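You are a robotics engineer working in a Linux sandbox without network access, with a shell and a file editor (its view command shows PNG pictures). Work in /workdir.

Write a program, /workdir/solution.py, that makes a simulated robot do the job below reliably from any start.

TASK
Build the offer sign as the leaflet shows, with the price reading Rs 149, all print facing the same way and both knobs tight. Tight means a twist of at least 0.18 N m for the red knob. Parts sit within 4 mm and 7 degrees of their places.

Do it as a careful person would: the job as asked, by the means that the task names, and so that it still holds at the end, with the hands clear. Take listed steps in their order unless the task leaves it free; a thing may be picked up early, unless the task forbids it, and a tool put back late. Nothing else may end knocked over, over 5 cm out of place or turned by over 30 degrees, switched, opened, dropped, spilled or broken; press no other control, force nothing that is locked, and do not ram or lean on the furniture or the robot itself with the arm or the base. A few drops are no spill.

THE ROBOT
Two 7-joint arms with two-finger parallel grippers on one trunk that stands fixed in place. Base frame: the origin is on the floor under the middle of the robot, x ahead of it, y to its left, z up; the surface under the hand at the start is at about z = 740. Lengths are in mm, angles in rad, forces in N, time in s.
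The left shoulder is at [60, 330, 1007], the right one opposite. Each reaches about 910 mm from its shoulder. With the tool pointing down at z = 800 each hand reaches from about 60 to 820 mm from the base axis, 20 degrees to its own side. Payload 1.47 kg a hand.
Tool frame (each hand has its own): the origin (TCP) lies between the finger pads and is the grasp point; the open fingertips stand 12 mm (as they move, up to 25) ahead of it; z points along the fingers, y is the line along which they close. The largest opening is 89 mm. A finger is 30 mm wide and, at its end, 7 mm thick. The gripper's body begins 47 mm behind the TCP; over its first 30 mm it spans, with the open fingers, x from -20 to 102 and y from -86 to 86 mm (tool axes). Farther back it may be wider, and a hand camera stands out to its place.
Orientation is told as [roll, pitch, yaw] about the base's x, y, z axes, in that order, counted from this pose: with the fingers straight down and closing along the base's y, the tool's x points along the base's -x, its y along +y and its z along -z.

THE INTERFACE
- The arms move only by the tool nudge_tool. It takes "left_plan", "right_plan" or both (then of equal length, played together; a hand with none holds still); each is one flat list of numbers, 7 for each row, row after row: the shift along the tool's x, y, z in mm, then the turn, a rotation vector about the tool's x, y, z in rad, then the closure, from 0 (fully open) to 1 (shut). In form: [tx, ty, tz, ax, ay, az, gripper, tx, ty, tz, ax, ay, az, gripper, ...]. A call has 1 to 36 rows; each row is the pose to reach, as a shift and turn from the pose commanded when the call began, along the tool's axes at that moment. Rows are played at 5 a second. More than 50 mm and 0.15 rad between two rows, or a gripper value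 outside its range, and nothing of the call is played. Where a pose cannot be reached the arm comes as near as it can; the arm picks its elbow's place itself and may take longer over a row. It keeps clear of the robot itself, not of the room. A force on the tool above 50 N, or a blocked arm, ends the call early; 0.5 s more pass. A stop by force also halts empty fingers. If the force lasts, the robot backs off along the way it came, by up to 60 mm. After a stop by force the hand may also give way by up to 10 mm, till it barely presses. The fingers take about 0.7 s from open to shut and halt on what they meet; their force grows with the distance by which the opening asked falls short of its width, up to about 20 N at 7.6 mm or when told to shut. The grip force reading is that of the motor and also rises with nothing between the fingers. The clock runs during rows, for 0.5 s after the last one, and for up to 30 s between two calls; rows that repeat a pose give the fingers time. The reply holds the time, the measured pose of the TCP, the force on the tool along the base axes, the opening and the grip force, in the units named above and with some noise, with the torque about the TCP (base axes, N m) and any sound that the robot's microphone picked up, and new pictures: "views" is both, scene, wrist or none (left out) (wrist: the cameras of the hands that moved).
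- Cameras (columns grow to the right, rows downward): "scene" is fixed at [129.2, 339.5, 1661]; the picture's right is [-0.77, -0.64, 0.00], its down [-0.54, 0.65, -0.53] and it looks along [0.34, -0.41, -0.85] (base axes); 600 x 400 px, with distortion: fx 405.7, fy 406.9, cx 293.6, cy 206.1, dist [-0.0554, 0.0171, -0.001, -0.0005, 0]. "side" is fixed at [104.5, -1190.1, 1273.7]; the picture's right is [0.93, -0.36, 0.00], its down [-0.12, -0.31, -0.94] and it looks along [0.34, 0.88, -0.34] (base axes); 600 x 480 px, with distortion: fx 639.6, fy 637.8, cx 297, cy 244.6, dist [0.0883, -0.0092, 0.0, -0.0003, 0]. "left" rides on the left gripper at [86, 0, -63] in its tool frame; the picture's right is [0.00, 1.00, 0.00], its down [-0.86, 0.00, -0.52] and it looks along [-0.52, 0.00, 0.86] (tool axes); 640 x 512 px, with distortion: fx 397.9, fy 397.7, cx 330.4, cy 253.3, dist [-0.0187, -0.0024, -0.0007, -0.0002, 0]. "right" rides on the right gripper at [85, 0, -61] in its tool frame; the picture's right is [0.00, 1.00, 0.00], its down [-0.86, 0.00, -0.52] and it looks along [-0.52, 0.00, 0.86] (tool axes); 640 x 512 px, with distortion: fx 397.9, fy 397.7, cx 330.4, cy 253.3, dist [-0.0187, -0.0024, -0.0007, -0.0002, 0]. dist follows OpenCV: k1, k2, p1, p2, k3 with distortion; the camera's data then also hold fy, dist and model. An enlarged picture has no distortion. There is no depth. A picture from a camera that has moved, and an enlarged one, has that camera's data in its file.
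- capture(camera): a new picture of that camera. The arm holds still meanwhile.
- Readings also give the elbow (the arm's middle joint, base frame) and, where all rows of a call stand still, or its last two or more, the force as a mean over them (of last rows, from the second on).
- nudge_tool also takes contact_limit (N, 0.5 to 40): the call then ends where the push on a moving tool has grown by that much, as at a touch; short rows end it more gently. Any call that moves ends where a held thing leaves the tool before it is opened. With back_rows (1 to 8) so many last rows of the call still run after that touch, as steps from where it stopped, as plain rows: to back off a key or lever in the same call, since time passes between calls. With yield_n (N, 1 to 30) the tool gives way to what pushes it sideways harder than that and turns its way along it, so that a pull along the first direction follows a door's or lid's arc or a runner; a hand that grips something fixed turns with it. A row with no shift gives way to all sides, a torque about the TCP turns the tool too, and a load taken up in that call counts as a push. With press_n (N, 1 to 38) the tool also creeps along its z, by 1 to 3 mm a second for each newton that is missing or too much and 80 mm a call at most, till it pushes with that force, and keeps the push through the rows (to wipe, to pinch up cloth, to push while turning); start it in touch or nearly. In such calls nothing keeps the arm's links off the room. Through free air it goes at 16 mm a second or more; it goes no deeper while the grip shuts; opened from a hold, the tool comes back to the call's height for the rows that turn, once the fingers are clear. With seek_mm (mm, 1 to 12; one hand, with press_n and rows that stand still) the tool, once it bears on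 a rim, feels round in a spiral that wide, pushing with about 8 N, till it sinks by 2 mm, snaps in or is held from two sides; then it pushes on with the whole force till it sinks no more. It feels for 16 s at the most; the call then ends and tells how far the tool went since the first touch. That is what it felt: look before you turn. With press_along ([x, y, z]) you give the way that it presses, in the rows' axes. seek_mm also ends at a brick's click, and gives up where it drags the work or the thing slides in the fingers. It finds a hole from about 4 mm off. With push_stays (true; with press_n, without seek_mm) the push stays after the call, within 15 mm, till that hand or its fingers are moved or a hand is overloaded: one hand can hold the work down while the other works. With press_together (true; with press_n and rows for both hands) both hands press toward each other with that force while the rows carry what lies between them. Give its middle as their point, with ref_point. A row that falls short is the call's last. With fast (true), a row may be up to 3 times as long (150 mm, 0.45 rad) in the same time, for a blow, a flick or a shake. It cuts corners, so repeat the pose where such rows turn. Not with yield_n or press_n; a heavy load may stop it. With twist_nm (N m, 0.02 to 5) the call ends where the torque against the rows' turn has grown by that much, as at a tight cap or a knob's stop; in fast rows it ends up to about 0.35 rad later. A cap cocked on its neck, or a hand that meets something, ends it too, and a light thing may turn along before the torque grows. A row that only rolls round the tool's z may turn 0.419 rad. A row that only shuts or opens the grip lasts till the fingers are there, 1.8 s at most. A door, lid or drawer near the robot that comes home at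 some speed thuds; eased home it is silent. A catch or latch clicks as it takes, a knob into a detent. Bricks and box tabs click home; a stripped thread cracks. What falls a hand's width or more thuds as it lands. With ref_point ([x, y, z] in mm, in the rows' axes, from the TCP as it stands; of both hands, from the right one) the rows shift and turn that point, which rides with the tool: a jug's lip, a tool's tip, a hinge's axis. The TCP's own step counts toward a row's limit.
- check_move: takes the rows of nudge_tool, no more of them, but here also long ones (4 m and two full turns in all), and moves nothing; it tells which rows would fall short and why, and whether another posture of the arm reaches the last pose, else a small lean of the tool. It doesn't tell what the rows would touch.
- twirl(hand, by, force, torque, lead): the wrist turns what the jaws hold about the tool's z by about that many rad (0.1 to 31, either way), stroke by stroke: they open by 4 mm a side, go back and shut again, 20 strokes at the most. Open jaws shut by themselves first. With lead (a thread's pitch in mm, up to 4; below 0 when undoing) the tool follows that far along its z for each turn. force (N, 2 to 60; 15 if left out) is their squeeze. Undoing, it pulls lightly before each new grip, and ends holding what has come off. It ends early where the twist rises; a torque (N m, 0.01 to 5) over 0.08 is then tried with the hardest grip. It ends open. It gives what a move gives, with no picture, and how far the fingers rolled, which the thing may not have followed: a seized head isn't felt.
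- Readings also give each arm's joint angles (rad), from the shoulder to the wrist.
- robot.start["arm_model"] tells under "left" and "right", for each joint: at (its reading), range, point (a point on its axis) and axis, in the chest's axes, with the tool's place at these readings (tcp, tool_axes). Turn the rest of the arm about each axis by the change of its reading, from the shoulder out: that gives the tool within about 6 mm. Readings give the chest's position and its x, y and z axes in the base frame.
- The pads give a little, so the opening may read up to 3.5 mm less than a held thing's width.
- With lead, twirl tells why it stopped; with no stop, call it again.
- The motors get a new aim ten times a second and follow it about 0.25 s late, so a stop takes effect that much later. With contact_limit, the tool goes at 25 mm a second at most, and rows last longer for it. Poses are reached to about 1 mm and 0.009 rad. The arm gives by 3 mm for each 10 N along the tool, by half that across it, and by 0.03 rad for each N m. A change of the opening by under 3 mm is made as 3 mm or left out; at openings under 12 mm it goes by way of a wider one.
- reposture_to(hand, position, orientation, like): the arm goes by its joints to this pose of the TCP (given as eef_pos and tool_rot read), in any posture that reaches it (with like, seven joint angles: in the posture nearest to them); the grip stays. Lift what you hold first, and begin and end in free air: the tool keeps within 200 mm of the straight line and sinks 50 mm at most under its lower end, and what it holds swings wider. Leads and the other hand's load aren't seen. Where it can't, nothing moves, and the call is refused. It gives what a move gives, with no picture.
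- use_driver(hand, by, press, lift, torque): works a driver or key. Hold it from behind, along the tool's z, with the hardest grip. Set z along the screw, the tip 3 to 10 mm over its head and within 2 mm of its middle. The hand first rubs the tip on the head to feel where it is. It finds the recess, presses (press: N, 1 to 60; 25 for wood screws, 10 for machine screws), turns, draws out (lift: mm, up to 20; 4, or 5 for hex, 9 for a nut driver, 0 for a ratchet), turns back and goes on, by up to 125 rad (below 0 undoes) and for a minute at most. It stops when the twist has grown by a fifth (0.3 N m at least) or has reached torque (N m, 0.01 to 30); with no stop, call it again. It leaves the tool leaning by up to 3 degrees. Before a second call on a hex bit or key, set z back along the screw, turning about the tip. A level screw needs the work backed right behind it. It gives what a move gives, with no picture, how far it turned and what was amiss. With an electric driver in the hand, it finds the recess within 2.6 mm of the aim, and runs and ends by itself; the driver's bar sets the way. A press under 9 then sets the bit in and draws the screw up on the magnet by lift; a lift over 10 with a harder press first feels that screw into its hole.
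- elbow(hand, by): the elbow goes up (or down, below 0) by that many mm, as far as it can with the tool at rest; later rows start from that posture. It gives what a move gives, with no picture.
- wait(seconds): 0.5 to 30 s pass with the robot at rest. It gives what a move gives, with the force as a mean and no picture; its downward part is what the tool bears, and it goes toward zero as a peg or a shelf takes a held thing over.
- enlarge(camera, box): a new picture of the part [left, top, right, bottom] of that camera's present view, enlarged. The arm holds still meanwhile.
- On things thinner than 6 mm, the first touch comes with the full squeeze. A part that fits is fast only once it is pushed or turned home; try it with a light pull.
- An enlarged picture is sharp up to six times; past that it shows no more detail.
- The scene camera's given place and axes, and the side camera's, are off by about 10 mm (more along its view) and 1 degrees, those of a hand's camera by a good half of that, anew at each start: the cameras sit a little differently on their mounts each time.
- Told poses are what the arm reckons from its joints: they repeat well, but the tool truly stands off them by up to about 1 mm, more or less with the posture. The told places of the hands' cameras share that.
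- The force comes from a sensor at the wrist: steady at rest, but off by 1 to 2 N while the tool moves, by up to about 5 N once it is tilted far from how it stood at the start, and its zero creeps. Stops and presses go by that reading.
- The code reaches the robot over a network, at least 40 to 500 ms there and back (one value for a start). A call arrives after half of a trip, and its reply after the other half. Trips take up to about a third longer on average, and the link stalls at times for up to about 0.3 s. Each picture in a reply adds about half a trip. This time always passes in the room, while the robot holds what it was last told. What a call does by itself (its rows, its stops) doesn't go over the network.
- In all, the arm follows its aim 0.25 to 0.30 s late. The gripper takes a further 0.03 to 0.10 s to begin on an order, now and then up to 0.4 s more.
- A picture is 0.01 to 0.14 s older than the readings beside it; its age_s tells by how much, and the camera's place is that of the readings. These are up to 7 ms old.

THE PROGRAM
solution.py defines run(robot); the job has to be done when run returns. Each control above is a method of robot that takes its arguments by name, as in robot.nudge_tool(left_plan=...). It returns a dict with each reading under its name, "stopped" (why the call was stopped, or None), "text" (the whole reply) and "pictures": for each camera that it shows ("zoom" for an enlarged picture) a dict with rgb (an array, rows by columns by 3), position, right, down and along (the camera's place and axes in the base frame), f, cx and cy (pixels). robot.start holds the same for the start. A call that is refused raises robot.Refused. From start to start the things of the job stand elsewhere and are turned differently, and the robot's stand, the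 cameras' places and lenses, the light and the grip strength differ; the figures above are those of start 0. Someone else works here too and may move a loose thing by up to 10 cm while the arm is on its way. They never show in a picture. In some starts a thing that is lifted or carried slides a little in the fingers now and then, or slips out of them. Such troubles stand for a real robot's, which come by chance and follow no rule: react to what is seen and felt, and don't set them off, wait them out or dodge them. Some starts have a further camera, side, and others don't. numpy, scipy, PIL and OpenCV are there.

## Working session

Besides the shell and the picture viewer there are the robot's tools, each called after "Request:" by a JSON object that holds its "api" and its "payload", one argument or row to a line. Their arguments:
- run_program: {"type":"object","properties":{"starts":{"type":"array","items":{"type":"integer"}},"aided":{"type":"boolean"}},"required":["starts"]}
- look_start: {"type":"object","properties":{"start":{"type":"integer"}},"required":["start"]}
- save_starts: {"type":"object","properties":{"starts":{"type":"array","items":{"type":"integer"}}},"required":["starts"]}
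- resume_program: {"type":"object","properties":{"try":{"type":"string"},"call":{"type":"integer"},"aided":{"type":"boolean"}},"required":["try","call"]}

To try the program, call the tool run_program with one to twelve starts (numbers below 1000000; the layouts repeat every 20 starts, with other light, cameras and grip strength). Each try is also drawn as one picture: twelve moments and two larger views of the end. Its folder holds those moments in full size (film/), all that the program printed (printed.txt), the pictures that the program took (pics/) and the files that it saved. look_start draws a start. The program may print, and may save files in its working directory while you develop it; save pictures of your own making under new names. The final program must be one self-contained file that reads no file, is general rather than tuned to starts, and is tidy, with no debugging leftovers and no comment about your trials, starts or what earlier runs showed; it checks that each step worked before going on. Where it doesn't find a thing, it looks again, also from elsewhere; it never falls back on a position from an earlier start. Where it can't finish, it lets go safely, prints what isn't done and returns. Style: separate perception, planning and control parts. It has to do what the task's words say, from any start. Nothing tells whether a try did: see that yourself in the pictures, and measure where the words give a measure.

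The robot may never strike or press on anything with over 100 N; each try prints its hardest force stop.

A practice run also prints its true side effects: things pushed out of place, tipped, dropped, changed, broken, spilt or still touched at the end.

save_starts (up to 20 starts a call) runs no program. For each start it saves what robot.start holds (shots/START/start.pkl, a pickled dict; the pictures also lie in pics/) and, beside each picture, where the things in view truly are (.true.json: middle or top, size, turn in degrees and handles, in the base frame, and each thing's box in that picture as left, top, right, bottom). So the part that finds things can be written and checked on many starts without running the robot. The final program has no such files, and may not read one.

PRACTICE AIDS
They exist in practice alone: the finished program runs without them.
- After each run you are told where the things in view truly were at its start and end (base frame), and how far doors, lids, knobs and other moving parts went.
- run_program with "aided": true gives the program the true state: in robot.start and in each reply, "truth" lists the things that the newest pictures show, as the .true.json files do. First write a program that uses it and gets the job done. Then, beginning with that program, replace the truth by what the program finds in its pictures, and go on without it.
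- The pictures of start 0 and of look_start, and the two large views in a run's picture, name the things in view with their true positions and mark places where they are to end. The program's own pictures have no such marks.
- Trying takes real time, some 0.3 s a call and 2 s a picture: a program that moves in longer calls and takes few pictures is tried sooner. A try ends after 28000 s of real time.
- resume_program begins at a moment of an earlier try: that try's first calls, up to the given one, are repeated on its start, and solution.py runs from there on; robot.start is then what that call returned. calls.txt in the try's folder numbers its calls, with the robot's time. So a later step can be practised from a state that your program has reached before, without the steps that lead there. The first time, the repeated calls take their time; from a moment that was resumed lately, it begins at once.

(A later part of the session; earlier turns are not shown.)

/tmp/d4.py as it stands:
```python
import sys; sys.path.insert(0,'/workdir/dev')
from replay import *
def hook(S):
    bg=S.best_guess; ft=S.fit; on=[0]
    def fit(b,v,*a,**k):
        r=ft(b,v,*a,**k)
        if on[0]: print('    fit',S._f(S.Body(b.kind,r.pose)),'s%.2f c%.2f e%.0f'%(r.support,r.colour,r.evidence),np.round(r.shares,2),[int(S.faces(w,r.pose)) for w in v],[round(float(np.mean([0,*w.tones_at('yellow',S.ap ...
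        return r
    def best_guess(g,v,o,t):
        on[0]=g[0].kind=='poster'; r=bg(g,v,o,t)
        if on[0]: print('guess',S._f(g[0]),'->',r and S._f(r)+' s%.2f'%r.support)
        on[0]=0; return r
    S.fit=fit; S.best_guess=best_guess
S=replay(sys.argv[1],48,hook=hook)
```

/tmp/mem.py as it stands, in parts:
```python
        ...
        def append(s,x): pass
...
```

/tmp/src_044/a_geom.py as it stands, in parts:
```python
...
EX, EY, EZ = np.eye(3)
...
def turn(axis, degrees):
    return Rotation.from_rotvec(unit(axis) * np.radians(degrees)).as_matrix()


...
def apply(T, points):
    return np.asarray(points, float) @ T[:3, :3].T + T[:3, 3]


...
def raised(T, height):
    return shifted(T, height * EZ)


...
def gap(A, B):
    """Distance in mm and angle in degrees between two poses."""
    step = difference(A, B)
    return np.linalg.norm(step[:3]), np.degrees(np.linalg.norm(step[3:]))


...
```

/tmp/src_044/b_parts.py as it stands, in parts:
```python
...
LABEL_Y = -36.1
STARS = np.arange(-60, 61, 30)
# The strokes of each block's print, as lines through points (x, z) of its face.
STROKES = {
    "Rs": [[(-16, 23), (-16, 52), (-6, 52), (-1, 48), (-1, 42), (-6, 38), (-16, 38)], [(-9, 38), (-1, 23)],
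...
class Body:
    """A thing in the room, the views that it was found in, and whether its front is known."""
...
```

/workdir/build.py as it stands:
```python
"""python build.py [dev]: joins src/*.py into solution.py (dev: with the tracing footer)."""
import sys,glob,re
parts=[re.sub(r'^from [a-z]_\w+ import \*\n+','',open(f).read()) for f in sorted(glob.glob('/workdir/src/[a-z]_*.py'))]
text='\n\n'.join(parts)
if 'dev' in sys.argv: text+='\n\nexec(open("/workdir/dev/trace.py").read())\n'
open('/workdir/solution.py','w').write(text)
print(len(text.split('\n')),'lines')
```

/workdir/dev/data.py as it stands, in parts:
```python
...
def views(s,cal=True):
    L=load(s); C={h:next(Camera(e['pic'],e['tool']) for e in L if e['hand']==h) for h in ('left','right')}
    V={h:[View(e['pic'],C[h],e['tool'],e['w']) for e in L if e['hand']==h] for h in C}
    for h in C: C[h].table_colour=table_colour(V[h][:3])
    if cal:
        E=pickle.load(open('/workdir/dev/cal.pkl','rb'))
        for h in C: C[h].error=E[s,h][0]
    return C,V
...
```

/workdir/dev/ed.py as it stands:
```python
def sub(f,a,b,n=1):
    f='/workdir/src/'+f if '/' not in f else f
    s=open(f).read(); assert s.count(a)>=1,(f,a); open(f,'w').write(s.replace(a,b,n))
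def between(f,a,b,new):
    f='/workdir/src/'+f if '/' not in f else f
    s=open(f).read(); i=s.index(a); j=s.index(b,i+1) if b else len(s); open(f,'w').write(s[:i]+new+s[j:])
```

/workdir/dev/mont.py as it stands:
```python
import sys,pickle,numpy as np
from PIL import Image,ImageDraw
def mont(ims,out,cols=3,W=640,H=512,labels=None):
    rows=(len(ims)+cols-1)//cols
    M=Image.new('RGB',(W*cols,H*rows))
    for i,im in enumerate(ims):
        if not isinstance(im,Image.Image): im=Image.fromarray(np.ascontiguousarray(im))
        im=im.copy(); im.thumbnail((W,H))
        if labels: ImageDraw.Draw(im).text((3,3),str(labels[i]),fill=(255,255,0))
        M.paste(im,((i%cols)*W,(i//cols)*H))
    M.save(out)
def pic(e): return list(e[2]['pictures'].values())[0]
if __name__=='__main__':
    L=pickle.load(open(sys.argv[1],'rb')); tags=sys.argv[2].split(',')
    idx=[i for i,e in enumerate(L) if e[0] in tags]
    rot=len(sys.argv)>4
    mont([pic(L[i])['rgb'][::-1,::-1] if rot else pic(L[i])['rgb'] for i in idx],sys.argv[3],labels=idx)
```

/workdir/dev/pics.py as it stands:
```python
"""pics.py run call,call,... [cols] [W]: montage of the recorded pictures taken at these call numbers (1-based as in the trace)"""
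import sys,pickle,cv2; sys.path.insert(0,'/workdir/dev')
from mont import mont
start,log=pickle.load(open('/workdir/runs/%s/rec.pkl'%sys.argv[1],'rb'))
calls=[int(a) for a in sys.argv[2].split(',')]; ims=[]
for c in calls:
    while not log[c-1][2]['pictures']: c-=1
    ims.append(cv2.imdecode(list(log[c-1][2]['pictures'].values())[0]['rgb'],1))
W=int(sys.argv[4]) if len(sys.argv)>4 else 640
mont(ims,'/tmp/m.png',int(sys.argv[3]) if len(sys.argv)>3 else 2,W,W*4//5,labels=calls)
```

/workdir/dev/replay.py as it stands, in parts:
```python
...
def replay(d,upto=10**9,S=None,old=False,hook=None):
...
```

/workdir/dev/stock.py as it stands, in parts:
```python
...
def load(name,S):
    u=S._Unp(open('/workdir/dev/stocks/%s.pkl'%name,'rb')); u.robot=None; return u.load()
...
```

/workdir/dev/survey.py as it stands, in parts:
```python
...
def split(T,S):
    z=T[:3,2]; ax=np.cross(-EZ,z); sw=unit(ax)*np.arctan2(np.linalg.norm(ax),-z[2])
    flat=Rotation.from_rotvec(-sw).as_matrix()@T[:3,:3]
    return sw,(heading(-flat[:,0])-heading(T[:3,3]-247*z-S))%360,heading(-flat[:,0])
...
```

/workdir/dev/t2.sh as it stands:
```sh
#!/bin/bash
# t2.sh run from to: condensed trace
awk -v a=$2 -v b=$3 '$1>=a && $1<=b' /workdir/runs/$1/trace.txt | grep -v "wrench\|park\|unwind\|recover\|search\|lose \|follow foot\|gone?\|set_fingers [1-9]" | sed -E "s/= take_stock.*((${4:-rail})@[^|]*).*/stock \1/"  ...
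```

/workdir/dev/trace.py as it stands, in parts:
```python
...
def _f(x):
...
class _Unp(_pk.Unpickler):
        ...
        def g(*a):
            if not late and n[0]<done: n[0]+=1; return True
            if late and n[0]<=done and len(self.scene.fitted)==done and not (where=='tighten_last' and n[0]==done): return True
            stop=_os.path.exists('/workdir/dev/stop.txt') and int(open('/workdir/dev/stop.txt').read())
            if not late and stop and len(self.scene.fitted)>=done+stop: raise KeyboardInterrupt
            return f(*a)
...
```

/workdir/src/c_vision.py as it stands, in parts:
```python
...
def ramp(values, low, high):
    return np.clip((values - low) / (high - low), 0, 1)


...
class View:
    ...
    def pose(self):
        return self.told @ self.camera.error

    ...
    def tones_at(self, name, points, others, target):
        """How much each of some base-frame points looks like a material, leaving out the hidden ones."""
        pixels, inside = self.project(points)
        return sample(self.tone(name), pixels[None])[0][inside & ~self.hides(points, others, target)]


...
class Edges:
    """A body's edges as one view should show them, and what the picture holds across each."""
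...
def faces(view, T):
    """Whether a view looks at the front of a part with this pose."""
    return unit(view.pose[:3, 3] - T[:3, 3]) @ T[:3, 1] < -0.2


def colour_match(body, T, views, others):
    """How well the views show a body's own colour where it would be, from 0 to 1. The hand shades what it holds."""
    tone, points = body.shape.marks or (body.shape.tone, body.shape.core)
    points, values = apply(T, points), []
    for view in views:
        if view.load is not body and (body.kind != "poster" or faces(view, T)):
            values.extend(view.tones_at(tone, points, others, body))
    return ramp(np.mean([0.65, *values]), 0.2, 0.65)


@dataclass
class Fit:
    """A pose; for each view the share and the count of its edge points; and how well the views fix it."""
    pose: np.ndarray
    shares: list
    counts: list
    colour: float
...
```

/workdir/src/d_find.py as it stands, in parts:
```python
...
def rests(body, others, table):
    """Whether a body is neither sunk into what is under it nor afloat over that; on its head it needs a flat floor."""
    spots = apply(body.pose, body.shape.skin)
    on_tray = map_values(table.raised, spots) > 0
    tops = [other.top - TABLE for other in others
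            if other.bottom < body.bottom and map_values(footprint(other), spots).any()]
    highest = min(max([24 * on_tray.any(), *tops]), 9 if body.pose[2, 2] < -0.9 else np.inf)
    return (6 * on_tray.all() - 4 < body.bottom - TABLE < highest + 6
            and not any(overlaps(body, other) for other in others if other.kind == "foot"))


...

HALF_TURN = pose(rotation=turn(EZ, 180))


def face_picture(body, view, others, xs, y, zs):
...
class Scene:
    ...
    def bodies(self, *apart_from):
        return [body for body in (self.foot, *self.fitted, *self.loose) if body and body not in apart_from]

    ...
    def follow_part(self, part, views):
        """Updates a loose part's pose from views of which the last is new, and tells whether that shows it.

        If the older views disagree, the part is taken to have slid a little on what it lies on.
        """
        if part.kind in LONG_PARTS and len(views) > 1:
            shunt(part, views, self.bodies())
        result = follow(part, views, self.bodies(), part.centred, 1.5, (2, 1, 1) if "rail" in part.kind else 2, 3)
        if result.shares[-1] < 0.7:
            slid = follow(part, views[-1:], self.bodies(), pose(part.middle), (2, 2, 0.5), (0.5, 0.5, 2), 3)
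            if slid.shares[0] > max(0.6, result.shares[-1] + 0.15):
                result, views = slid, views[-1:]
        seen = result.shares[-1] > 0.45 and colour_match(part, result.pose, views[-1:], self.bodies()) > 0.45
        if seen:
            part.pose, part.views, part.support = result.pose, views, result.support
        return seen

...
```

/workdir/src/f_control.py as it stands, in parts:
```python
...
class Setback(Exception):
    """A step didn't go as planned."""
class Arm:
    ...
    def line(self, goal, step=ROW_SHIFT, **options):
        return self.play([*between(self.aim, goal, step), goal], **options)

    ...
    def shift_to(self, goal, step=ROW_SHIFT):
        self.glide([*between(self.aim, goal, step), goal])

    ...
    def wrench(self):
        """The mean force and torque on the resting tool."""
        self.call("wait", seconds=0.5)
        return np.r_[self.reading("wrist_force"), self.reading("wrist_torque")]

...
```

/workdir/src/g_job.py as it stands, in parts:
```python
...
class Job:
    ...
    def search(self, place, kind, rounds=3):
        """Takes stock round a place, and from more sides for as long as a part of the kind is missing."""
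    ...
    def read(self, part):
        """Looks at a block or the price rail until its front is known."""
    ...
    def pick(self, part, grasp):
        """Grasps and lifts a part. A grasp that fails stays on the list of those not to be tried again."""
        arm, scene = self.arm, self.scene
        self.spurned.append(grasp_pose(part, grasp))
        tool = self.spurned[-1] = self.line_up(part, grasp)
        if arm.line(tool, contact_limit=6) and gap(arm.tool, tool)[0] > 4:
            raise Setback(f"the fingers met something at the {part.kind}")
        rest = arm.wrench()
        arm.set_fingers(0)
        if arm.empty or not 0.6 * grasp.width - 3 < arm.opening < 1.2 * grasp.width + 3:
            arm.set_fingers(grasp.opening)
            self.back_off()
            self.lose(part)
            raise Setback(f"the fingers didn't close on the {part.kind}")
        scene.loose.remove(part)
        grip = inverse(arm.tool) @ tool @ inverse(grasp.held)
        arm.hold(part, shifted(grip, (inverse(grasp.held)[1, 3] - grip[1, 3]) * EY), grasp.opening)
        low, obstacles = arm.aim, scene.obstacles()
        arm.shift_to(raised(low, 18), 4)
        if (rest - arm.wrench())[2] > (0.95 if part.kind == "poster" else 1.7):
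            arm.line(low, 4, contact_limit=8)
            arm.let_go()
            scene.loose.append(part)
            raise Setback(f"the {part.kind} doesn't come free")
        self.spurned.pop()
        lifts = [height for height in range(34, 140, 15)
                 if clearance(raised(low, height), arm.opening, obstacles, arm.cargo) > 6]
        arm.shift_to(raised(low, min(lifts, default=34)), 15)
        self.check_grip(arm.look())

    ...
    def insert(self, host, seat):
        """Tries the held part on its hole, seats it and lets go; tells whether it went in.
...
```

View /tmp/m.png

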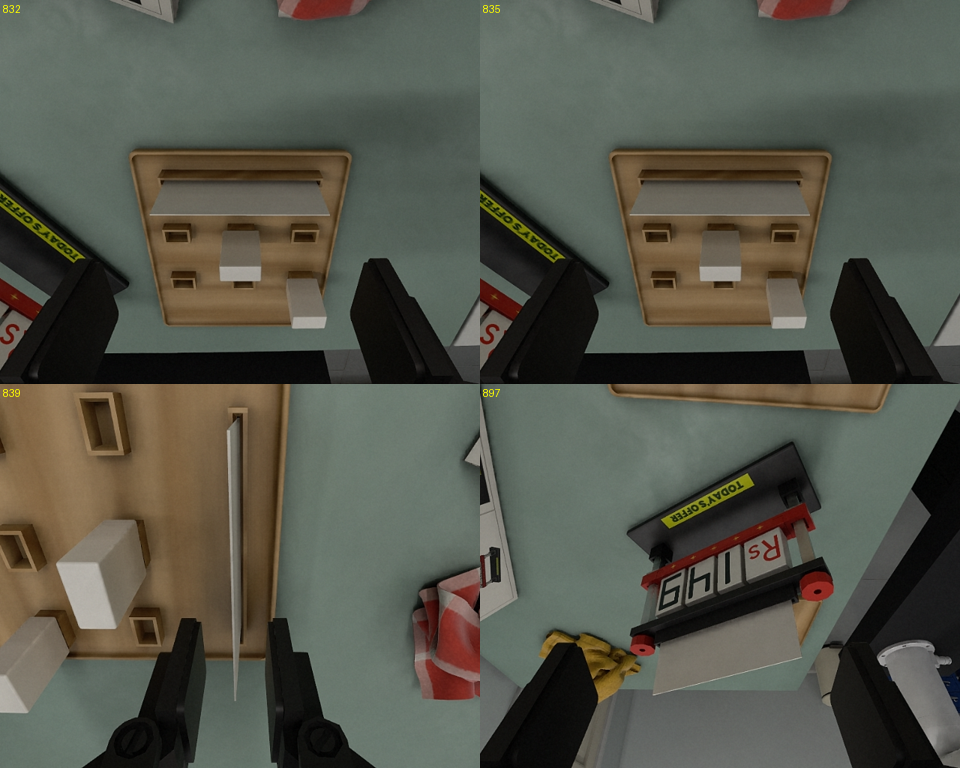

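```bash
cd /workdir; python - <<'EOF'
import re,glob,collections,numpy as np
Z=collections.defaultdict(list)
for f in sorted(glob.glob('/workdir/runs/0[45]*/trace.txt')):
    L=open(f).read().split('\n')
    if 'survey' not in L[0]: continue
    l=next((l for l in L if '= take_stock' in l),None)
    if not l: continue
    for k,z,le in re.findall(r'(knob|poster|post|block)@\[[^,]*, [^,]*, ([\d.]+)\] y-?\d+ l(\d+)',l):
        if int(le)<12: Z[k].append(float(z))
        elif k=='knob': print(f,le,z)
for k,v in Z.items(): print(k,len(v),np.percentile(v,[0,1,5,50,95,99,100]).round(1))
EOF
awk '$1>=1060 && $1<=1290' runs/055_start247/trace.txt | grep -v "park\|unwind\|recover\|follow foot\|gone?\|is_lacking\|set_fingers [1-9]\|search\|install" | sed -E "s/= take_stock.*\| ((knob)@[^|]*).*/stock \1/;s/= take_stock.*/stock -/" | sed -E 's/ +/ /g' | cut -c1-140 | head -50; grep -m1 take_stock runs/055_start247/trace.txt | tr '|' '\n' | cut -c1-80
```

```text
poster 92 [777.4 777.5 778.  779.  781.1 782.3 782.5]
block 552 [772.8 773.8 779.6 781.1 782.2 782.8 783.6]
post 179 [822.3 822.6 823.  823.7 825.1 826.4 826.7]
knob 194 [752.7 753.  753.2 754.3 755.1 755.7 756.1]
 1060 #597 p94 = wrench [-0.2, -2.0, 0.4, 0.32, 0.09, 0.27] at [432.0, 0.3, 930.9] w27.5
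 1062 #599 p94 pick knob@[486.9, -212.8, 754.3] y-8 l0 G([0, 0, 32] a[0.0, 0.0, -1.0] w26)
 1067 #602 p95 follow knob s0.86 c1.00 [0.89 0.87 0.96] [52 49 75] d [ 0.7 -0.3 -0.6] [-0.4 0.1 -1. ]
 1072 #605 p95 = wrench [0.2, -1.1, 0.9, 0.16, 0.02, 0.01] at [488.0, -213.0, 778.1] w44.5
 1073 #606 p95 = set_fingers 0 -> 0.0 20.8N
 1076 #608 p95 lose knob@[487.6, -213.2, 753.7] y-9 l0
 1089 #615 p97 stock knob@[506.9, -292.7, 753.7] y0 l1 s0.83
 1089 #615 p97 !! Setback the fingers didn't close on the knob
 1093 #618 p97 pick knob@[506.9, -292.7, 753.7] y0 l1 G([0, 0, 32] a[0.0, 0.0, -1.0] w26)
 1100 #622 p98 follow knob s0.88 c1.00 [0.91 0.93 0.97] [52 40 58] d [ 0.1 0. -0.1] [-0.1 0. -1.5]
 1105 #624 p98 >> nudge_tool {'contact_limit': 6} stopped in row 3 (right hand): the force on the tool changed by as much as was asked; the 
 1105 #624 p98 !! Setback the fingers met something at the knob
 1108 #627 p98 pick knob@[507.0, -292.7, 753.6] y-1 l1 G([0, 0, 32] a[0.0, 0.0, -1.0] w26)
 1116 #631 p99 follow knob s0.91 c1.00 [0.9 0.94 0.99 0.96] [52 40 58 74] d [ 0.1 0.3 -0.1] [ 0.5 -0.4 -1.5]
 1122 #634 p99 = wrench [-1.3, 0.0, 6.0, 0.3, -0.12, 0.04] at [507.8, -291.0, 780.7] w44.8
 1123 #635 p99 = set_fingers 0 -> 28.1 27.7N
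 1126 #637 p99 = wrench [0.6, -1.4, 0.4, 0.21, 0.07, -0.01] at [507.1, -292.1, 795.6] w28.1
 1128 #638 p99 >> nudge_tool {'contact_limit': 8} stopped in row 6 (right hand): the force on the tool changed by as much as was asked; the 
 1129 #639 p99 !! Setback the knob doesn't come free
 1132 #642 p99 pick knob@[507.6, -291.4, 753.5] y-2 l0 G([0, 0, 32] a[0.0, 0.0, -1.0] w27)
 1136 #645 p100 follow knob s0.74 c1.00 [0.94 0.99 0.96 0.32] [40 58 74 74] d [-0.3 -0.9 -0.1] [ 0.4 -0.2 -0.4]
 1136 #645 p100 follow knob s0.85 c1.00 [0.96] [74] d [ 1. -0.3 0. ] [ 0.1 -0. -0.3]
 1141 #648 p100 = wrench [0.3, -1.3, 5.7, 0.26, -0.1, 0.0] at [510.2, -291.0, 780.6] w45.2
 1142 #649 p100 = set_fingers 0 -> 28.1 27.7N
 1145 #651 p100 = wrench [0.4, -1.3, 0.1, 0.2, 0.04, 0.0] at [508.8, -291.6, 795.3] w28.1
 1147 #652 p100 >> nudge_tool {'contact_limit': 8} stopped in row 6 (right hand): the force on the tool changed by as much as was asked; the
 1148 #653 p100 !! Setback the knob doesn't come free
 1152 #656 p100 pick knob@[507.8, -291.3, 754.0] y-3 l1 G([0, 0, 32] a[0.0, 0.0, -1.0] w27)
 1162 #662 p102 follow knob s0.90 c1.00 [0.96 0.93 0.94] [74 75 28] d [ 0.5 -0.9 -0.6] [ 0.4 -0.6 -0.1]
 1167 #665 p102 = wrench [0.3, -0.7, 6.0, 0.25, -0.11, 0.01] at [510.4, -291.8, 780.6] w45.5
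 1168 #666 p102 = set_fingers 0 -> 28.1 28.2N
 1171 #668 p102 = wrench [0.1, -1.6, 0.4, 0.23, -0.01, -0.01] at [508.6, -291.8, 795.5] w28.1
 1173 #669 p102 >> nudge_tool {'contact_limit': 8} stopped in row 6 (right hand): the force on the tool changed by as much as was asked; the
 1174 #670 p102 !! Setback the knob doesn't come free
 1178 #673 p102 pick knob@[508.8, -291.7, 753.4] y-3 l0 G([-5, 3, 33] a[0.3, -0.2, -0.9] w26)
 1181 #676 p103 follow knob s0.86 c1.00 [0.96 0.92 0.74 0.86] [74 75 27 74] d [-0.3 -0.3 -0.1] [ 0.2 -0.5 0.5]
 1187 #679 p103 = wrench [-0.7, -1.3, 5.7, 0.34, -0.07, 0.08] at [505.5, -288.2, 781.2] w45.2
 1188 #680 p103 = set_fingers 0 -> 28.1 27.5N
 1191 #682 p103 = wrench [0.3, -1.5, 0.4, 0.21, 0.05, 0.05] at [504.0, -289.0, 796.5] w28.1
 1193 #683 p103 >> nudge_tool {'contact_limit': 8} stopped in row 6 (right hand): the force on the tool changed by as much as was asked; the
 1194 #684 p103 !! Setback the knob doesn't come free
 1198 #687 p103 pick knob@[508.9, -291.3, 753.0] y-3 l0 G([-2, 5, 33] a[0.1, -0.4, -0.9] w27)
 1202 #690 p104 follow knob s0.77 c1.00 [0.91 0.26 0.87 0.84] [75 28 74 70] d [ 0.3 -0.6 1.2] [ 0.4 -0.1 1.3]
 1207 #693 p104 = wrench [0.4, -1.7, 5.3, 0.33, -0.09, 0.03] at [509.1, -286.1, 781.8] w45.2
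 1208 #694 p104 = set_fingers 0 -> 0.0 22.6N
 1211 #696 p104 lose knob@[509.2, -291.9, 754.2] y-1 l0
 1223 #703 p106 stock -
 1237 #709 p108 stock knob@[555.9, -304.8, 752.5] y6 l1 s0.77
 1237 #709 p108 !! Setback the fingers didn't close on the knob
 1241 #712 p108 pick knob@[555.9, -304.8, 752.5] y6 l1 G([0, 0, 32] a[0.0, 0.0, -1.0] w26)
   92 #48 p12  = take_stock price rail@[549.5, 414.0, 754.4] y175 l36 s0.90 
 top rail@[552.3, 288.0, 767.9] y175 l0 s0.85 
 poster@[680.0, -287.7, 778.8] y-99 l1 s0.89 
 block@[623.0, -205.1, 780.5] y79 l0 s0.86 
 block@[536.1, -265.2, 781.0] y79 l0 s0.83 
 block@[597.6, -346.4, 781.3] y79 l0 s0.78 
 block@[609.7, -275.3, 781.8] y81 l1 s0.77 
 block@[523.4, -336.9, 780.4] y78 l1 s0.76 
 block@[549.5, -191.6, 781.1] y79 l1 s0.72 
 post@[547.8, 218.0, 823.7] y-3 l0 s0.69 
 post@[477.6, 223.4, 823.8] y-3 l0 s0.69 
 knob@[473.1, -291.6, 754.6] y-6 l0 s0.84 
 knob@[486.9, -212.8, 754.3] y-8 l0 s0.79
```

```bash
cd /workdir; awk '$1>=1241 && $1<=1262 || $1>=1570 && $1<=1660' runs/055_start247/trace.txt | grep -v "park\|unwind\|recover\|follow foot\|gone?\|is_lacking\|set_fingers [1-9]\|search\|install\|follow top" | sed -E 's/ +/ /g' | cut -c1-140 | head -30; awk '$1>=1222 && $1<=1238' runs/055_start247/trace.txt | grep take_stock | tail -1| tr '|' '\n' | cut -c1-80;  python dev/pics.py 055_start247 602,622,690,700,709,715 3 420
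```

```text
 1241 #712 p108 pick knob@[555.9, -304.8, 752.5] y6 l1 G([0, 0, 32] a[0.0, 0.0, -1.0] w26)
 1248 #716 p109 follow knob s0.87 c1.00 [0.83 0.87 0.89 0.99] [42 50 40 74] d [ 0.1 -0. 0.5] [-0.2 -1. 7. ]
 1250 #719 p110 follow knob s0.86 c1.00 [0.8 0.88 0.89 0.99] [42 50 40 73] d [-0. 0.1 0.1] [-0.1 -0.1 0.6]
 1255 #721 p110 >> nudge_tool {'contact_limit': 6} stopped in row 3 (right hand): the force on the tool changed by as much as was asked; the
 1256 #722 p110 = wrench [0.1, -1.9, 1.0, 0.27, 0.02, -0.01] at [556.2, -305.0, 781.1] w45.2
 1257 #723 p110 = set_fingers 0 -> 28.1 28.0N
 1260 #725 p110 = wrench [0.3, -1.5, 0.5, 0.22, 0.02, -0.01] at [556.3, -305.3, 798.7] w28.1
 1571 #881 p115 pick poster@[696.2, -290.1, 777.9] y-99 l6 G([0, 0, 73] a[0.0, 0.0, -1.0] w1)
 1590 #892 p118 follow poster s0.87 c1.00 [0.79 0.96 0.91] [125 158 194] d [3.4 9.2 4.1] [4. 0.5 0.4]
 1594 #895 p119 follow poster s0.84 c1.00 [0.77 0.9 0.9 ] [125 158 167] d [-0.2 0.4 -0. ] [ 0.8 0.3 -0. ]
 1600 #898 p119 = wrench [0.3, -1.3, 0.8, 0.18, 0.02, 0.0] at [705.8, -295.3, 819.0] w24.5
 1601 #899 p119 = set_fingers 0 -> 0.7 23.1N
 1604 #901 p119 = wrench [0.0, -1.3, -0.3, 0.17, -0.02, 0.0] at [705.3, -295.3, 836.7] w0.7
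 1607 #903 p119 !! Setback the poster doesn't come free
 1611 #906 p119 pick poster@[705.2, -294.5, 781.0] y-98 l1 G([-30, 0, 73] a[0.0, 0.0, -1.0] w1)
 1632 #917 p122 follow poster s0.88 c1.00 [0.82 0.96 0.93] [125 158 106] d [ 0.2 0.2 -1.3] [ 0.3 -1.1 -0.3]
 1638 #920 p122 = wrench [0.2, -1.4, 0.0, 0.19, 0.01, 0.0] at [709.9, -264.9, 817.0] w24.5
 1639 #921 p122 = set_fingers 0 -> 0.7 23.5N
 1642 #923 p122 = wrench [0.1, -1.6, 0.1, 0.22, 0.01, 0.0] at [709.8, -265.0, 835.5] w0.7
 1644 #926 p123 insert top rail@[541.6, -1.7, 900.0] y-1 l0 [0.0, 0.0, 10.0]
 1657 #935 p125 = wrench [0.4, -1.6, -0.1, 0.22, 0.04, 0.0] at [511.6, -0.7, 991.0] w0.7
 1659 #937 p125 = wrench [0.2, -1.4, 0.3, 0.18, 0.02, 0.0] at [511.9, -0.8, 981.3] w0.7
 1237 #709 p108     = take_stock poster@[696.2, -290.1, 777.9] y-99 l6 s0.89 
 block@[538.6, -339.6, 780.0] y80 l0 s0.75 
 block@[625.6, -277.7, 778.5] y80 l0 s0.65 
 knob@[555.9, -304.8, 752.5] y6 l1 s0.77
```

View /tmp/m.png

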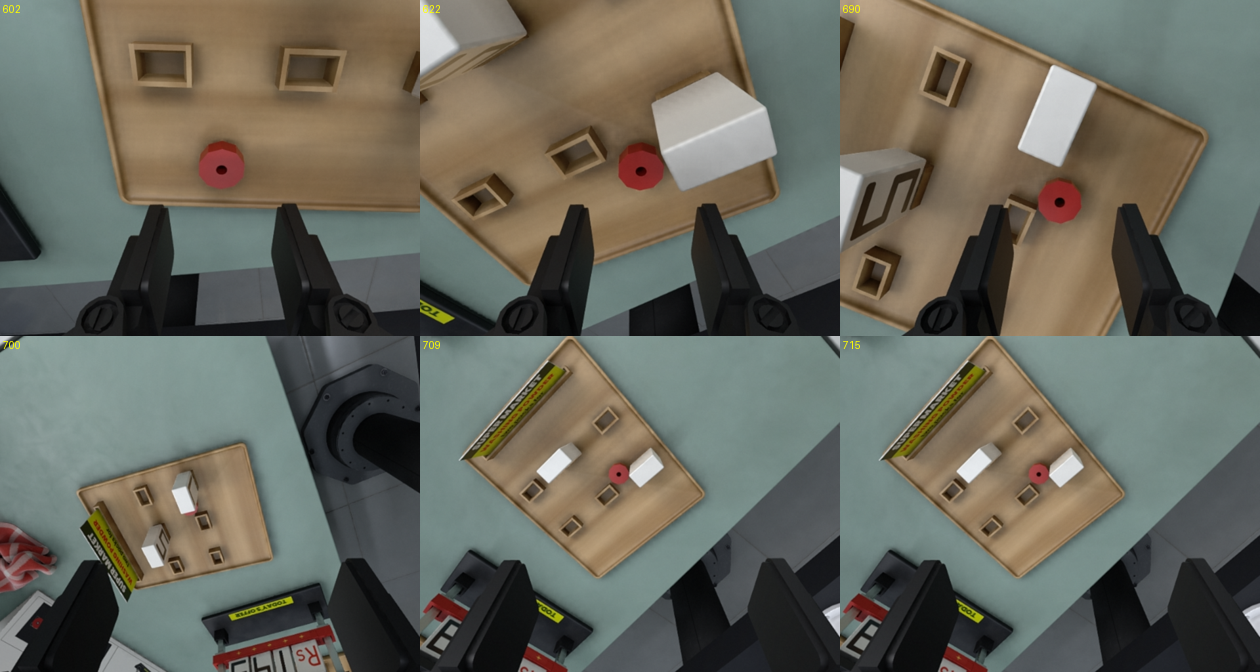

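```bash
cd /workdir; cat > /tmp/e7.py <<'EOF'
import sys; sys.path.insert(0,'/workdir/dev')
from ed import *
sub('d_find.py','''HALF_TURN = pose(rotation=turn(EZ, 180))

''','''
''')
sub('b_parts.py','''STARS = np.arange(-60, 61, 30)
''','''STARS = np.arange(-60, 61, 30)
HALF_TURN = pose(rotation=turn(EZ, 180))
''')
between('c_vision.py','''def colour_match(''','''@dataclass
class Fit''','''def colour_match(body, T, views, others):
    """How well the views show a body's own colour where it would be, from 0 to 1.

    The hand shades what it holds, and the poster's back has to be blank.
    """
    tone, points = body.shape.marks or (body.shape.tone, body.shape.core)
    points, values = apply(T, points), []
    for view in (view for view in views if view.load is not body):
        if body.kind != "poster" or faces(view, T):
            values.extend(view.tones_at(tone, points, others, body))
        elif faces(view, T @ HALF_TURN):
            values.extend(1 - ramp(view.tones_at(tone, points, others, body), 0.1, 0.5))
    return ramp(np.mean([0.65, *values]), 0.2, 0.65)


''')
sub('d_find.py','''    return (6 * on_tray.all() - 4 <''','''    return (6 * (on_tray.all() and body.kind != "poster") - 4 <''')
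sub('d_find.py','''        seen = result.shares[-1] > 0.45 and colour_match(part, result.pose, views[-1:], self.bodies()) > 0.45
''','''        telling = views if part.kind == "poster" else views[-1:]
        seen = result.shares[-1] > 0.45 and colour_match(part, result.pose, telling, self.bodies()) > 0.45
''')
sub('g_job.py','''        if arm.line(tool, contact_limit=6) and gap(arm.tool, tool)[0] > 4:
            raise Setback(f"the fingers met something at the {part.kind}")
        rest = arm.wrench()
''','''        rest = arm.wrench()
        if arm.line(tool, contact_limit=6) and gap(arm.tool, tool)[0] > 4:
            raise Setback(f"the fingers met something at the {part.kind}")
        if (arm.wrench() - rest)[2] > 2:
            arm.shift_to(raised(arm.tool, 0.5))
''')
EOF
python /tmp/e7.py; sed -n '/^# Perception: print/,+5p' src/d_find.py; OMP_NUM_THREADS=1 python /tmp/d4.py 055_start250 2>&1 | cut -c1-150 | sed -n '1,3p;$p'; python - <<'EOF'
import re,glob,numpy as np,pickle
# force after lifting the poster, against the last free-air reading before the descent
out=[]
for d in sorted(glob.glob('/workdir/runs/055*'))+sorted(glob.glob('/workdir/runs/044*')):
    L=open(d+'/trace.txt').read().split('\n'); log=pickle.load(open(d+'/rec.pkl','rb'))[1]
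    for i,l in enumerate(L):
        if ' pick poster' in l:
            w=[int(re.search(r'#(\d+)',m).group(1)) for m in L[i:i+14] if '= wrench' in m][:2]
            if len(w)<2: continue
            k=log[w[0]-2][1]; h='left' if 'left_plan' in k else 'right'
            free=next(j for j in range(w[0]-2,0,-1) if log[j][0]=='wait')
            out.append([log[j][2][h+'_wrist_force'][2] for j in (free,w[0]-1,w[1]-1)])
o=np.array(out); print(np.round(o[:,0]-o[:,2],1)); print(np.round(o[:,1]-o[:,2],1))
EOF
```

```text
# Perception: print
# =============================================================================



def face_picture(body, view, others, xs, y, zs):
    fit poster@[591.7, -311.6, 778.7] y88 l0 s0.00 c0.00 e-126 [0.83 0.83 0.92 0.38] [0, 0, 0, 0] [0.92, 0.64, 0.94, 0.83]
    fit poster@[590.8, -311.8, 777.8] y-91 l1 s0.81 c1.00 e124 [0.86 0.75 0.95 0.62] [1, 1, 1, 1] [0.88, 0.44, 0.94, 0.83]
    fit poster@[591.3, -312.0, 777.5] y-91 l1 s0.80 c1.00 e121 [0.79 0.78 0.95 0.64] [1, 1, 1, 1] [0.91, 0.51, 0.94, 0.83]
guess poster@[590.0, -310.0, 780.0] y89 l0 -> poster@[591.3, -312.0, 777.5] y-91 l1 s0.80
[-0.4 -0.1 -0.1  0.5  0.   0.1  0.2  0.2  0.1  0.2  0.2  0.3  0.1 -0.1
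  0.2  0.1 -0.2  0.   0.4  0.2  0.3  0.1  0.1  0.2 -0.3  0. ]
[-0.3  0.2  0.4  1.1 -0.1  0.1  0.1  0.3  0.1  0.3 -0.1  0.1  0.1  0.1
  0.6  0.2  0.   0.1  0.7  0.3  0.6  0.2  0.1  0.3 -0.4  0.4]
```

```bash
cd /workdir; python - <<'EOF'
import re
s=open('/workdir/src/d_find.py').read(); open('/workdir/src/d_find.py','w').write(re.sub(r'\n{4,}','\n\n\n',s))
EOF
bash dev/t2.sh 055_start252 590 790 "top rail" 140 | grep -v "is_lacking\|check_price"; grep -m1 take_stock runs/055_start252/trace.txt | tr '|' '\n' | grep "top rail"
```

```text
 603 #341 p67 follow top rail s0.51 c1.00 [0.57 0. ] [234 16] d [ 2.5 1.9 -5.7] [14.9 0.2 -0.2]
 603 #341 p67 follow top rail s0.00 c0.00 [0.11] [21] d [ 0.6 0.3 -0. ] [ 0. -0. 0.2]
 624 #350 p69 = take_stock poster@[689.0, -419.4, 778.8] y-102 l2 s0.90 | 7@[530.5, -460.0, 780.5] y-102 l0 s0.83 | 5@[619.9, -403.6, 781.2]
 636 #356 p71 stock top rail@[654.3, 98.9, 765.1] y81 l2 s0.85
 636 #356 p71 !! Setback the top rail can't be grasped
 648 #359 p71 install top rail foot [0,0,147]
 670 #368 p73 pick top rail@[654.3, 98.9, 765.1] y81 l2 G([0, 0, 37] a[0.0, 0.0, -1.0] w10)
 679 #374 p75 follow top rail s0.91 c1.00 [0.91 0.95] [532 360] d [ 0.4 0.7 -0.3] [-0.1 -0.5 -0. ]
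 688 #378 p75 = set_fingers 0 -> 10.0 27.7N
 693 #383 p76 follow top rail s0.80 held n325 d [ 0.2 0. -0. ] [ 0.2 0. -0.1]
 693 #383 p76 insert foot@[525.8, -75.2, 757.0] y-153 l0 [0.0, 0.0, 147.0]
 693 #383 p76 !! Setback there is no clear way for the left hand
 697 #385 p76 install top rail foot [0,0,147]
 697 #385 p76 insert foot@[525.8, -75.2, 757.0] y-153 l0 [0.0, 0.0, 147.0]
 699 #386 p76 DROP top rail@[652.8, 98.9, 970.1] y81 l1
 700 #387 p76 >> nudge_tool {} heard: thud
 701 #388 p76 !! Setback the top rail has slipped out
 704 #390 p76 install top rail foot [0,0,147]
 704 #390 p76 trace_slip [525.76, -75.21, 887.0]
 718 #398 p78 stock top rail@[647.4, 107.6, 764.0] y78 l2 s0.84
 737 #405 p80 pick top rail@[647.4, 107.6, 764.0] y78 l2 G([0, 0, 37] a[0.0, 0.0, -1.0] w10)
 743 #408 p81 follow top rail s0.88 c1.00 [0.86 0.85 0.93] [330 332 357] d [-0. -0.1 -0.2] [-0.1 0.2 -0.1]
 752 #412 p81 = set_fingers 0 -> 10.0 27.6N
 757 #417 p82 follow top rail s0.77 held n320 d [ 0. 0. -0.1] [ 0.1 -0. -0. ]
 757 #417 p82 insert foot@[525.7, -72.9, 757.0] y-153 l0 [0.0, 0.0, 147.0]
 765 #421 p83 follow top rail s0.62 held n316 d [ 0.1 0. -0. ] [ 0.2 -0. -0. ]
 774 #427 p83 confirm top rail@[525.8, -73.0, 900.0] y-153 l0
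 780 #433 p85 follow top rail s0.84 c1.00 [0.79 0.89] [349 524] d [-0.4 0.4 0.4] [-0.5 0.2 0.4]
 780 #433 p85 install knob top rail [-100.0,0,16.2]
 787 #435 p85 pick knob@[500.3, -334.8, 754.2] y-11 l0 G([0, 0, 32] a[0.0, 0.0, -1.0] w26)
```

```bash
cd /workdir; awk '$1>=560 && $1<=604' runs/055_start252/trace.txt | grep -v "is_lacking\|gone" | sed -E 's/ +/ /g' | cut -c1-150 | tail -12; grep -m1 "take_stock" runs/055_start252/trace.txt | tr '|' '\n' | cut -c1-90 | head -4; grep -h "top rail@" runs/055_start252/trace.txt | grep -o "top rail@[^|]*" | head -3; python dev/pics.py 055_start252 338,341,347,350 2 480
```

```text
 572 #327 p63 follow foot s0.79 c1.00 [0.77 0.85] [130 162] d [0.2 0.5 0.2] [-0. 0. 0.1]
 572 #327 p63 search [525.7, -355.27, 757.0] top rail 2
 585 #334 p65 = take_stock poster@[689.0, -419.4, 778.8] y-102 l2 s0.90 | 7@[530.5, -460.0, 780.5] y-102 l0 s0.83 | 5@[619.9, -403.6, 781.2] y-103 l0 
 585 #334 p65 take_anyhow top rail@[531.1, -112.9, 769.0] y25 l94
 585 #334 p65 slide_out top rail@[531.1, -112.9, 769.0] y25 l94
 603 #341 p67 follow top rail s0.51 c1.00 [0.57 0. ] [234 16] d [ 2.5 1.9 -5.7] [14.9 0.2 -0.2]
 603 #341 p67 follow top rail s0.00 c0.00 [0.11] [21] d [ 0.6 0.3 -0. ] [ 0. -0. 0.2]
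 603 #341 p67 lose top rail@[531.1, -112.9, 769.0] y25 l94
 603 #341 p67 search [531.12, -112.89, 769.01] top rail
 603 #341 p67 park right
  101 #50 p12  = take_stock price rail@[512.0, 284.0, 763.0] y165 l10 s0.88 
 poster@[689.0, -419.4, 778.8] y-102 l2 s0.90 
 block@[636.5, -333.2, 780.8] y75 l0 s0.89 
 block@[530.7, -460.2, 780.3] y77 l0 s0.83 
top rail@[531.1, -112.9, 769.0] y25 l94 s0.66
top rail@[531.1, -112.9, 769.0] y25 l94
top rail@[531.1, -112.9, 769.0] y25 l94
```

View /tmp/m.png

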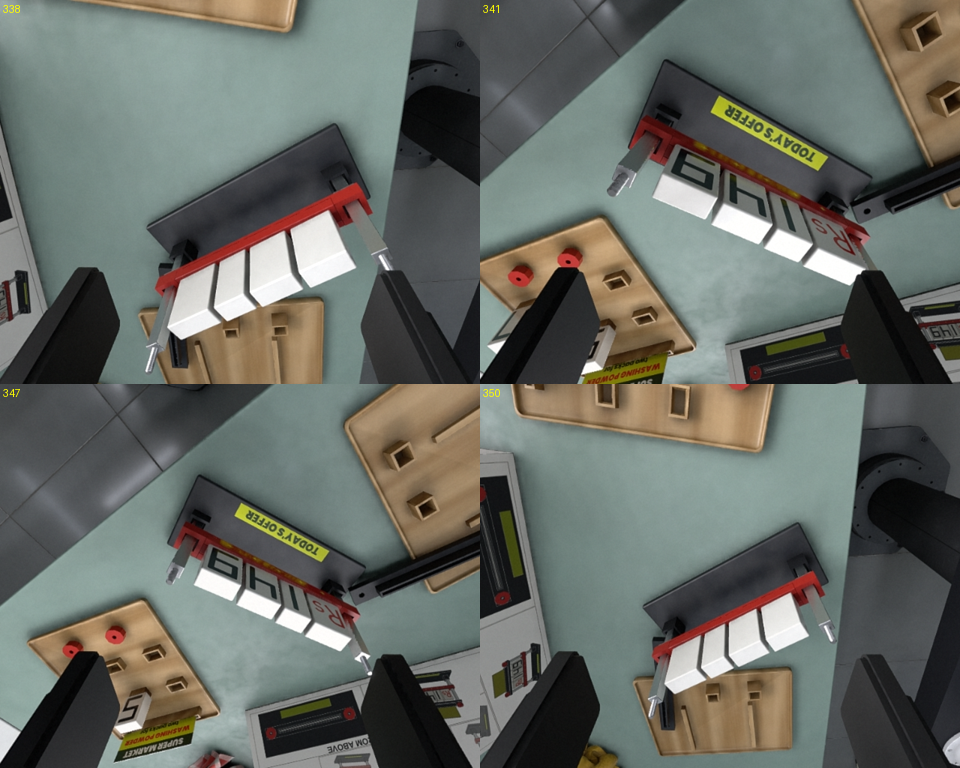

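```bash
cd /workdir; cat > /tmp/d5.py <<'EOF'
import sys; sys.path.insert(0,'/workdir/dev')
from replay import *
def hook(S):
    bg=S.best_guess; rs=S.rests; on=[0]
    def rests(b,o,t):
        r=rs(b,o,t)
        if on[0] and b.support>0.55: print('       rests',S._f(b),'%.2f'%b.support,'bottom %.1f'%(b.bottom-740),r)
        return r
    def best_guess(g,v,o,t):
        on[0]=g[0].kind==sys.argv[2]; r=bg(g,v,o,t)
        if on[0]: print('guess',S._f(g[0]),'->',r and S._f(r)+' s%.2f'%r.support)
        on[0]=0; return r
    S.rests=rests; S.best_guess=best_guess
S=replay(sys.argv[1],50,hook=hook); print([S._f(b) for b in S.job.scene.loose if b.kind==sys.argv[2]])
EOF
OMP_NUM_THREADS=1 python /tmp/d5.py 055_start252 "top rail" 2>&1 | cut -c1-150 | head -30
```

```text
guess top rail@[655.0, 100.0, 755.0] y80 l0 -> top rail@[653.4, 100.4, 764.3] y82 l2 s0.54
[]
```

```bash
cd /workdir; cat > /tmp/d6.py <<'EOF'
import sys; sys.path.insert(0,'/workdir/dev')
from replay import *
def hook(S):
    bg=S.best_guess; ft=S.fit; on=[0]
    def fit(b,v,*a,**k):
        r=ft(b,v,*a,**k)
        if on[0] and r.support>0.35: print('    fit',S._f(S.Body(b.kind,r.pose)),'s%.2f c%.2f e%.0f'%(r.support,r.colour,r.evidence),np.round(r.shares,2),np.round(r.counts))
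        return r
    def best_guess(g,v,o,t):
        on[0]=g[0].kind=='top rail'; r=bg(g,v,o,t)
        if on[0]:
            print('guess',S._f(g[0]),'->',r and S._f(r)+' s%.2f'%r.support); on[0]=0
            if r:
                b=S.Body('top rail',S.pose((654.3,98.9,752),S.turn(S.EZ,81.5)@S.turn(S.EY,0))); 
                from mont import mont
                ims=[]
                for w in r.views:
                    e=S.Edges(w,r,r.pose,o,3); im=np.uint8(w.image).copy()
                    c=e.pixels.mean(0); im=cv2.warpAffine(im,np.array([[2.,0,240-2*c[0]],[0,2.,192-2*c[1]]]),(480,384))
                    for p in (e.pixels-c)*2+(240,192): im[int(p[1])%384,int(p[0])%480]=(255,0,0)
                    ims.append(im)
                mont(ims,'/tmp/m.png',2,480,384)
        on[0]=0; return r
    S.fit=fit; S.best_guess=best_guess
S=replay(sys.argv[1],50,hook=hook)
EOF
OMP_NUM_THREADS=1 python /tmp/d6.py 055_start252 2>&1 | cut -c1-150 | head -30; grep -h -m1 take_stock runs/04[34]*/trace.txt runs/05[15]*/trace.txt | grep -o "top rail@[^|]*" | awk '{print $NF}' | sort | tr '\n' ' '
```

```text
    fit top rail@[655.4, 100.0, 760.9] y83 l1 s0.53 c0.66 e67 [0.71 0.9  0.78 0.85] [219. 223. 182. 185.]
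    fit top rail@[653.4, 100.4, 764.4] y82 l2 s0.54 c0.66 e78 [0.76 0.87 0.8  0.87] [217. 224. 181. 185.]
    fit top rail@[650.9, 100.8, 763.5] y82 l21 s0.43 c0.67 e-10 [0.64 0.66 0.61 0.71] [235. 240. 198. 199.]
    fit top rail@[653.8, 99.8, 749.0] y82 l176 s0.54 c0.65 e62 [0.79 0.89 0.79 0.91] [147. 169. 134. 157.]
    fit top rail@[657.5, 99.2, 756.1] y82 l122 s0.51 c0.63 e39 [0.85 0.82 0.75 0.82] [184. 152. 119. 125.]
    fit top rail@[651.6, 100.6, 758.2] y82 l115 s0.39 c0.59 e-42 [0.62 0.68 0.61 0.75] [205. 214. 168. 174.]
    fit top rail@[653.4, 100.4, 764.3] y82 l2 s0.54 c0.66 e77 [0.76 0.87 0.8  0.87] [217. 224. 182. 185.]
    fit top rail@[654.6, 100.0, 762.3] y82 l1 s0.53 c0.66 e68 [0.73 0.89 0.79 0.83] [217. 224. 182. 185.]
    fit top rail@[657.6, 99.8, 755.8] y82 l123 s0.51 c0.63 e38 [0.84 0.85 0.74 0.82] [184. 152. 119. 125.]
    fit top rail@[653.4, 100.4, 764.4] y81 l2 s0.54 c0.66 e76 [0.76 0.87 0.8  0.86] [217. 224. 182. 185.]
    fit top rail@[651.3, 84.7, 764.9] y82 l2 s0.38 c0.56 e-52 [0.67 0.71 0.67 0.74] [203. 223. 231. 185.]
    fit top rail@[655.6, 116.5, 763.7] y81 l2 s0.43 c0.63 e-14 [0.61 0.72 0.7  0.72] [222. 226. 171. 185.]
    fit top rail@[658.0, 132.8, 762.9] y82 l2 s0.38 c0.62 e-54 [0.55 0.66 0.66 0.64] [222. 226. 157. 228.]
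guess top rail@[655.0, 100.0, 755.0] y80 l0 -> top rail@[653.4, 100.4, 764.3] y82 l2 s0.54
s0.69 s0.70 s0.72 s0.73 s0.73 s0.73 s0.73 s0.74 s0.74 s0.74 s0.75 s0.75 s0.76 s0.76 s0.76 s0.77 s0.77 s0.77 s0.78 s0.78 s0.79 s0.80 s0.81 s0.81 s0.81 s0.81 s0.82 s0.82 s0.85 s0.85 s0.85 s0.86 s0.89 s0.90 s0.91 
```

View /tmp/m.png

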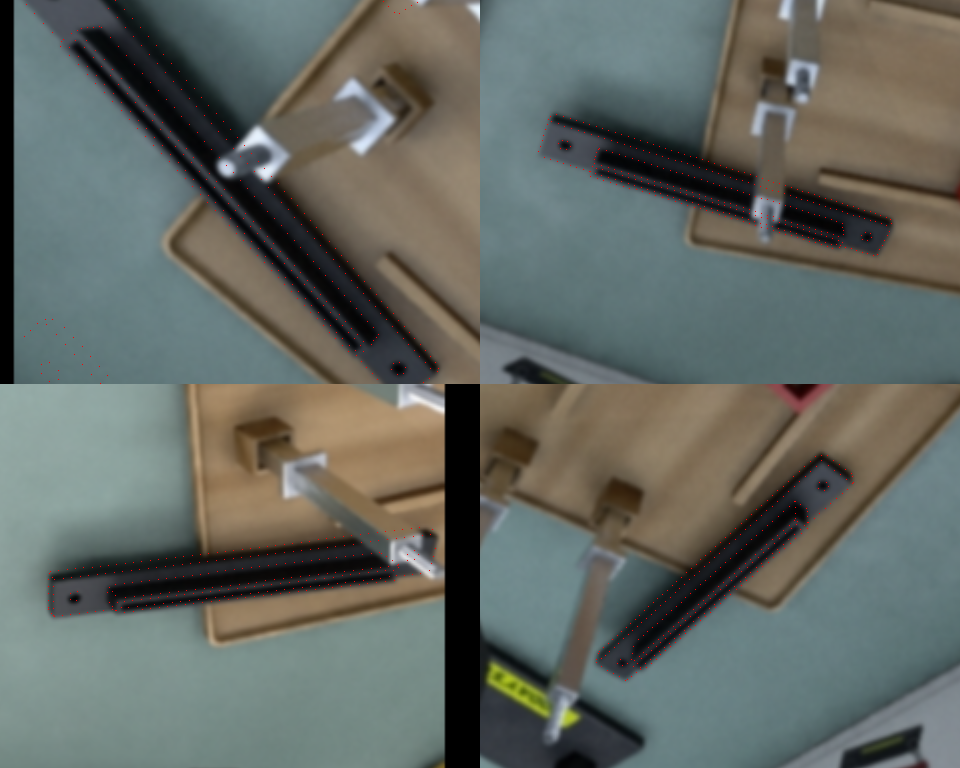

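```bash
cd /workdir; mv dev/inject.txt dev/inject.off; OMP_NUM_THREADS=1 timeout 500 python - <<'EOF' 2>&1 | tail -5 | cut -c1-200
import sys; sys.path.insert(0,'/workdir/dev')
from replay import *
S=replay('055_start245',70)
print('\n'.join(l[:150] for l in S._TR[-3:]))
EOF
python build.py dev
```

```text
diverged at 55 nudge_tool wait
   94 #49 p12  park left
  125 #50 p12  pick post@[430.9, 180.5, 824.1] y-13 l0 G([0, 0, 125] a[0.0, 0.0, -1.0] w12)
  129 #53 p13   follow post s0.76 c1.00 [0.76 0.77 0.78 0.8 ] [ 89 127 112 176] d [-0.  -0.2 -0.5] [-0.1  0.2 -0.8]
2497 lines
```

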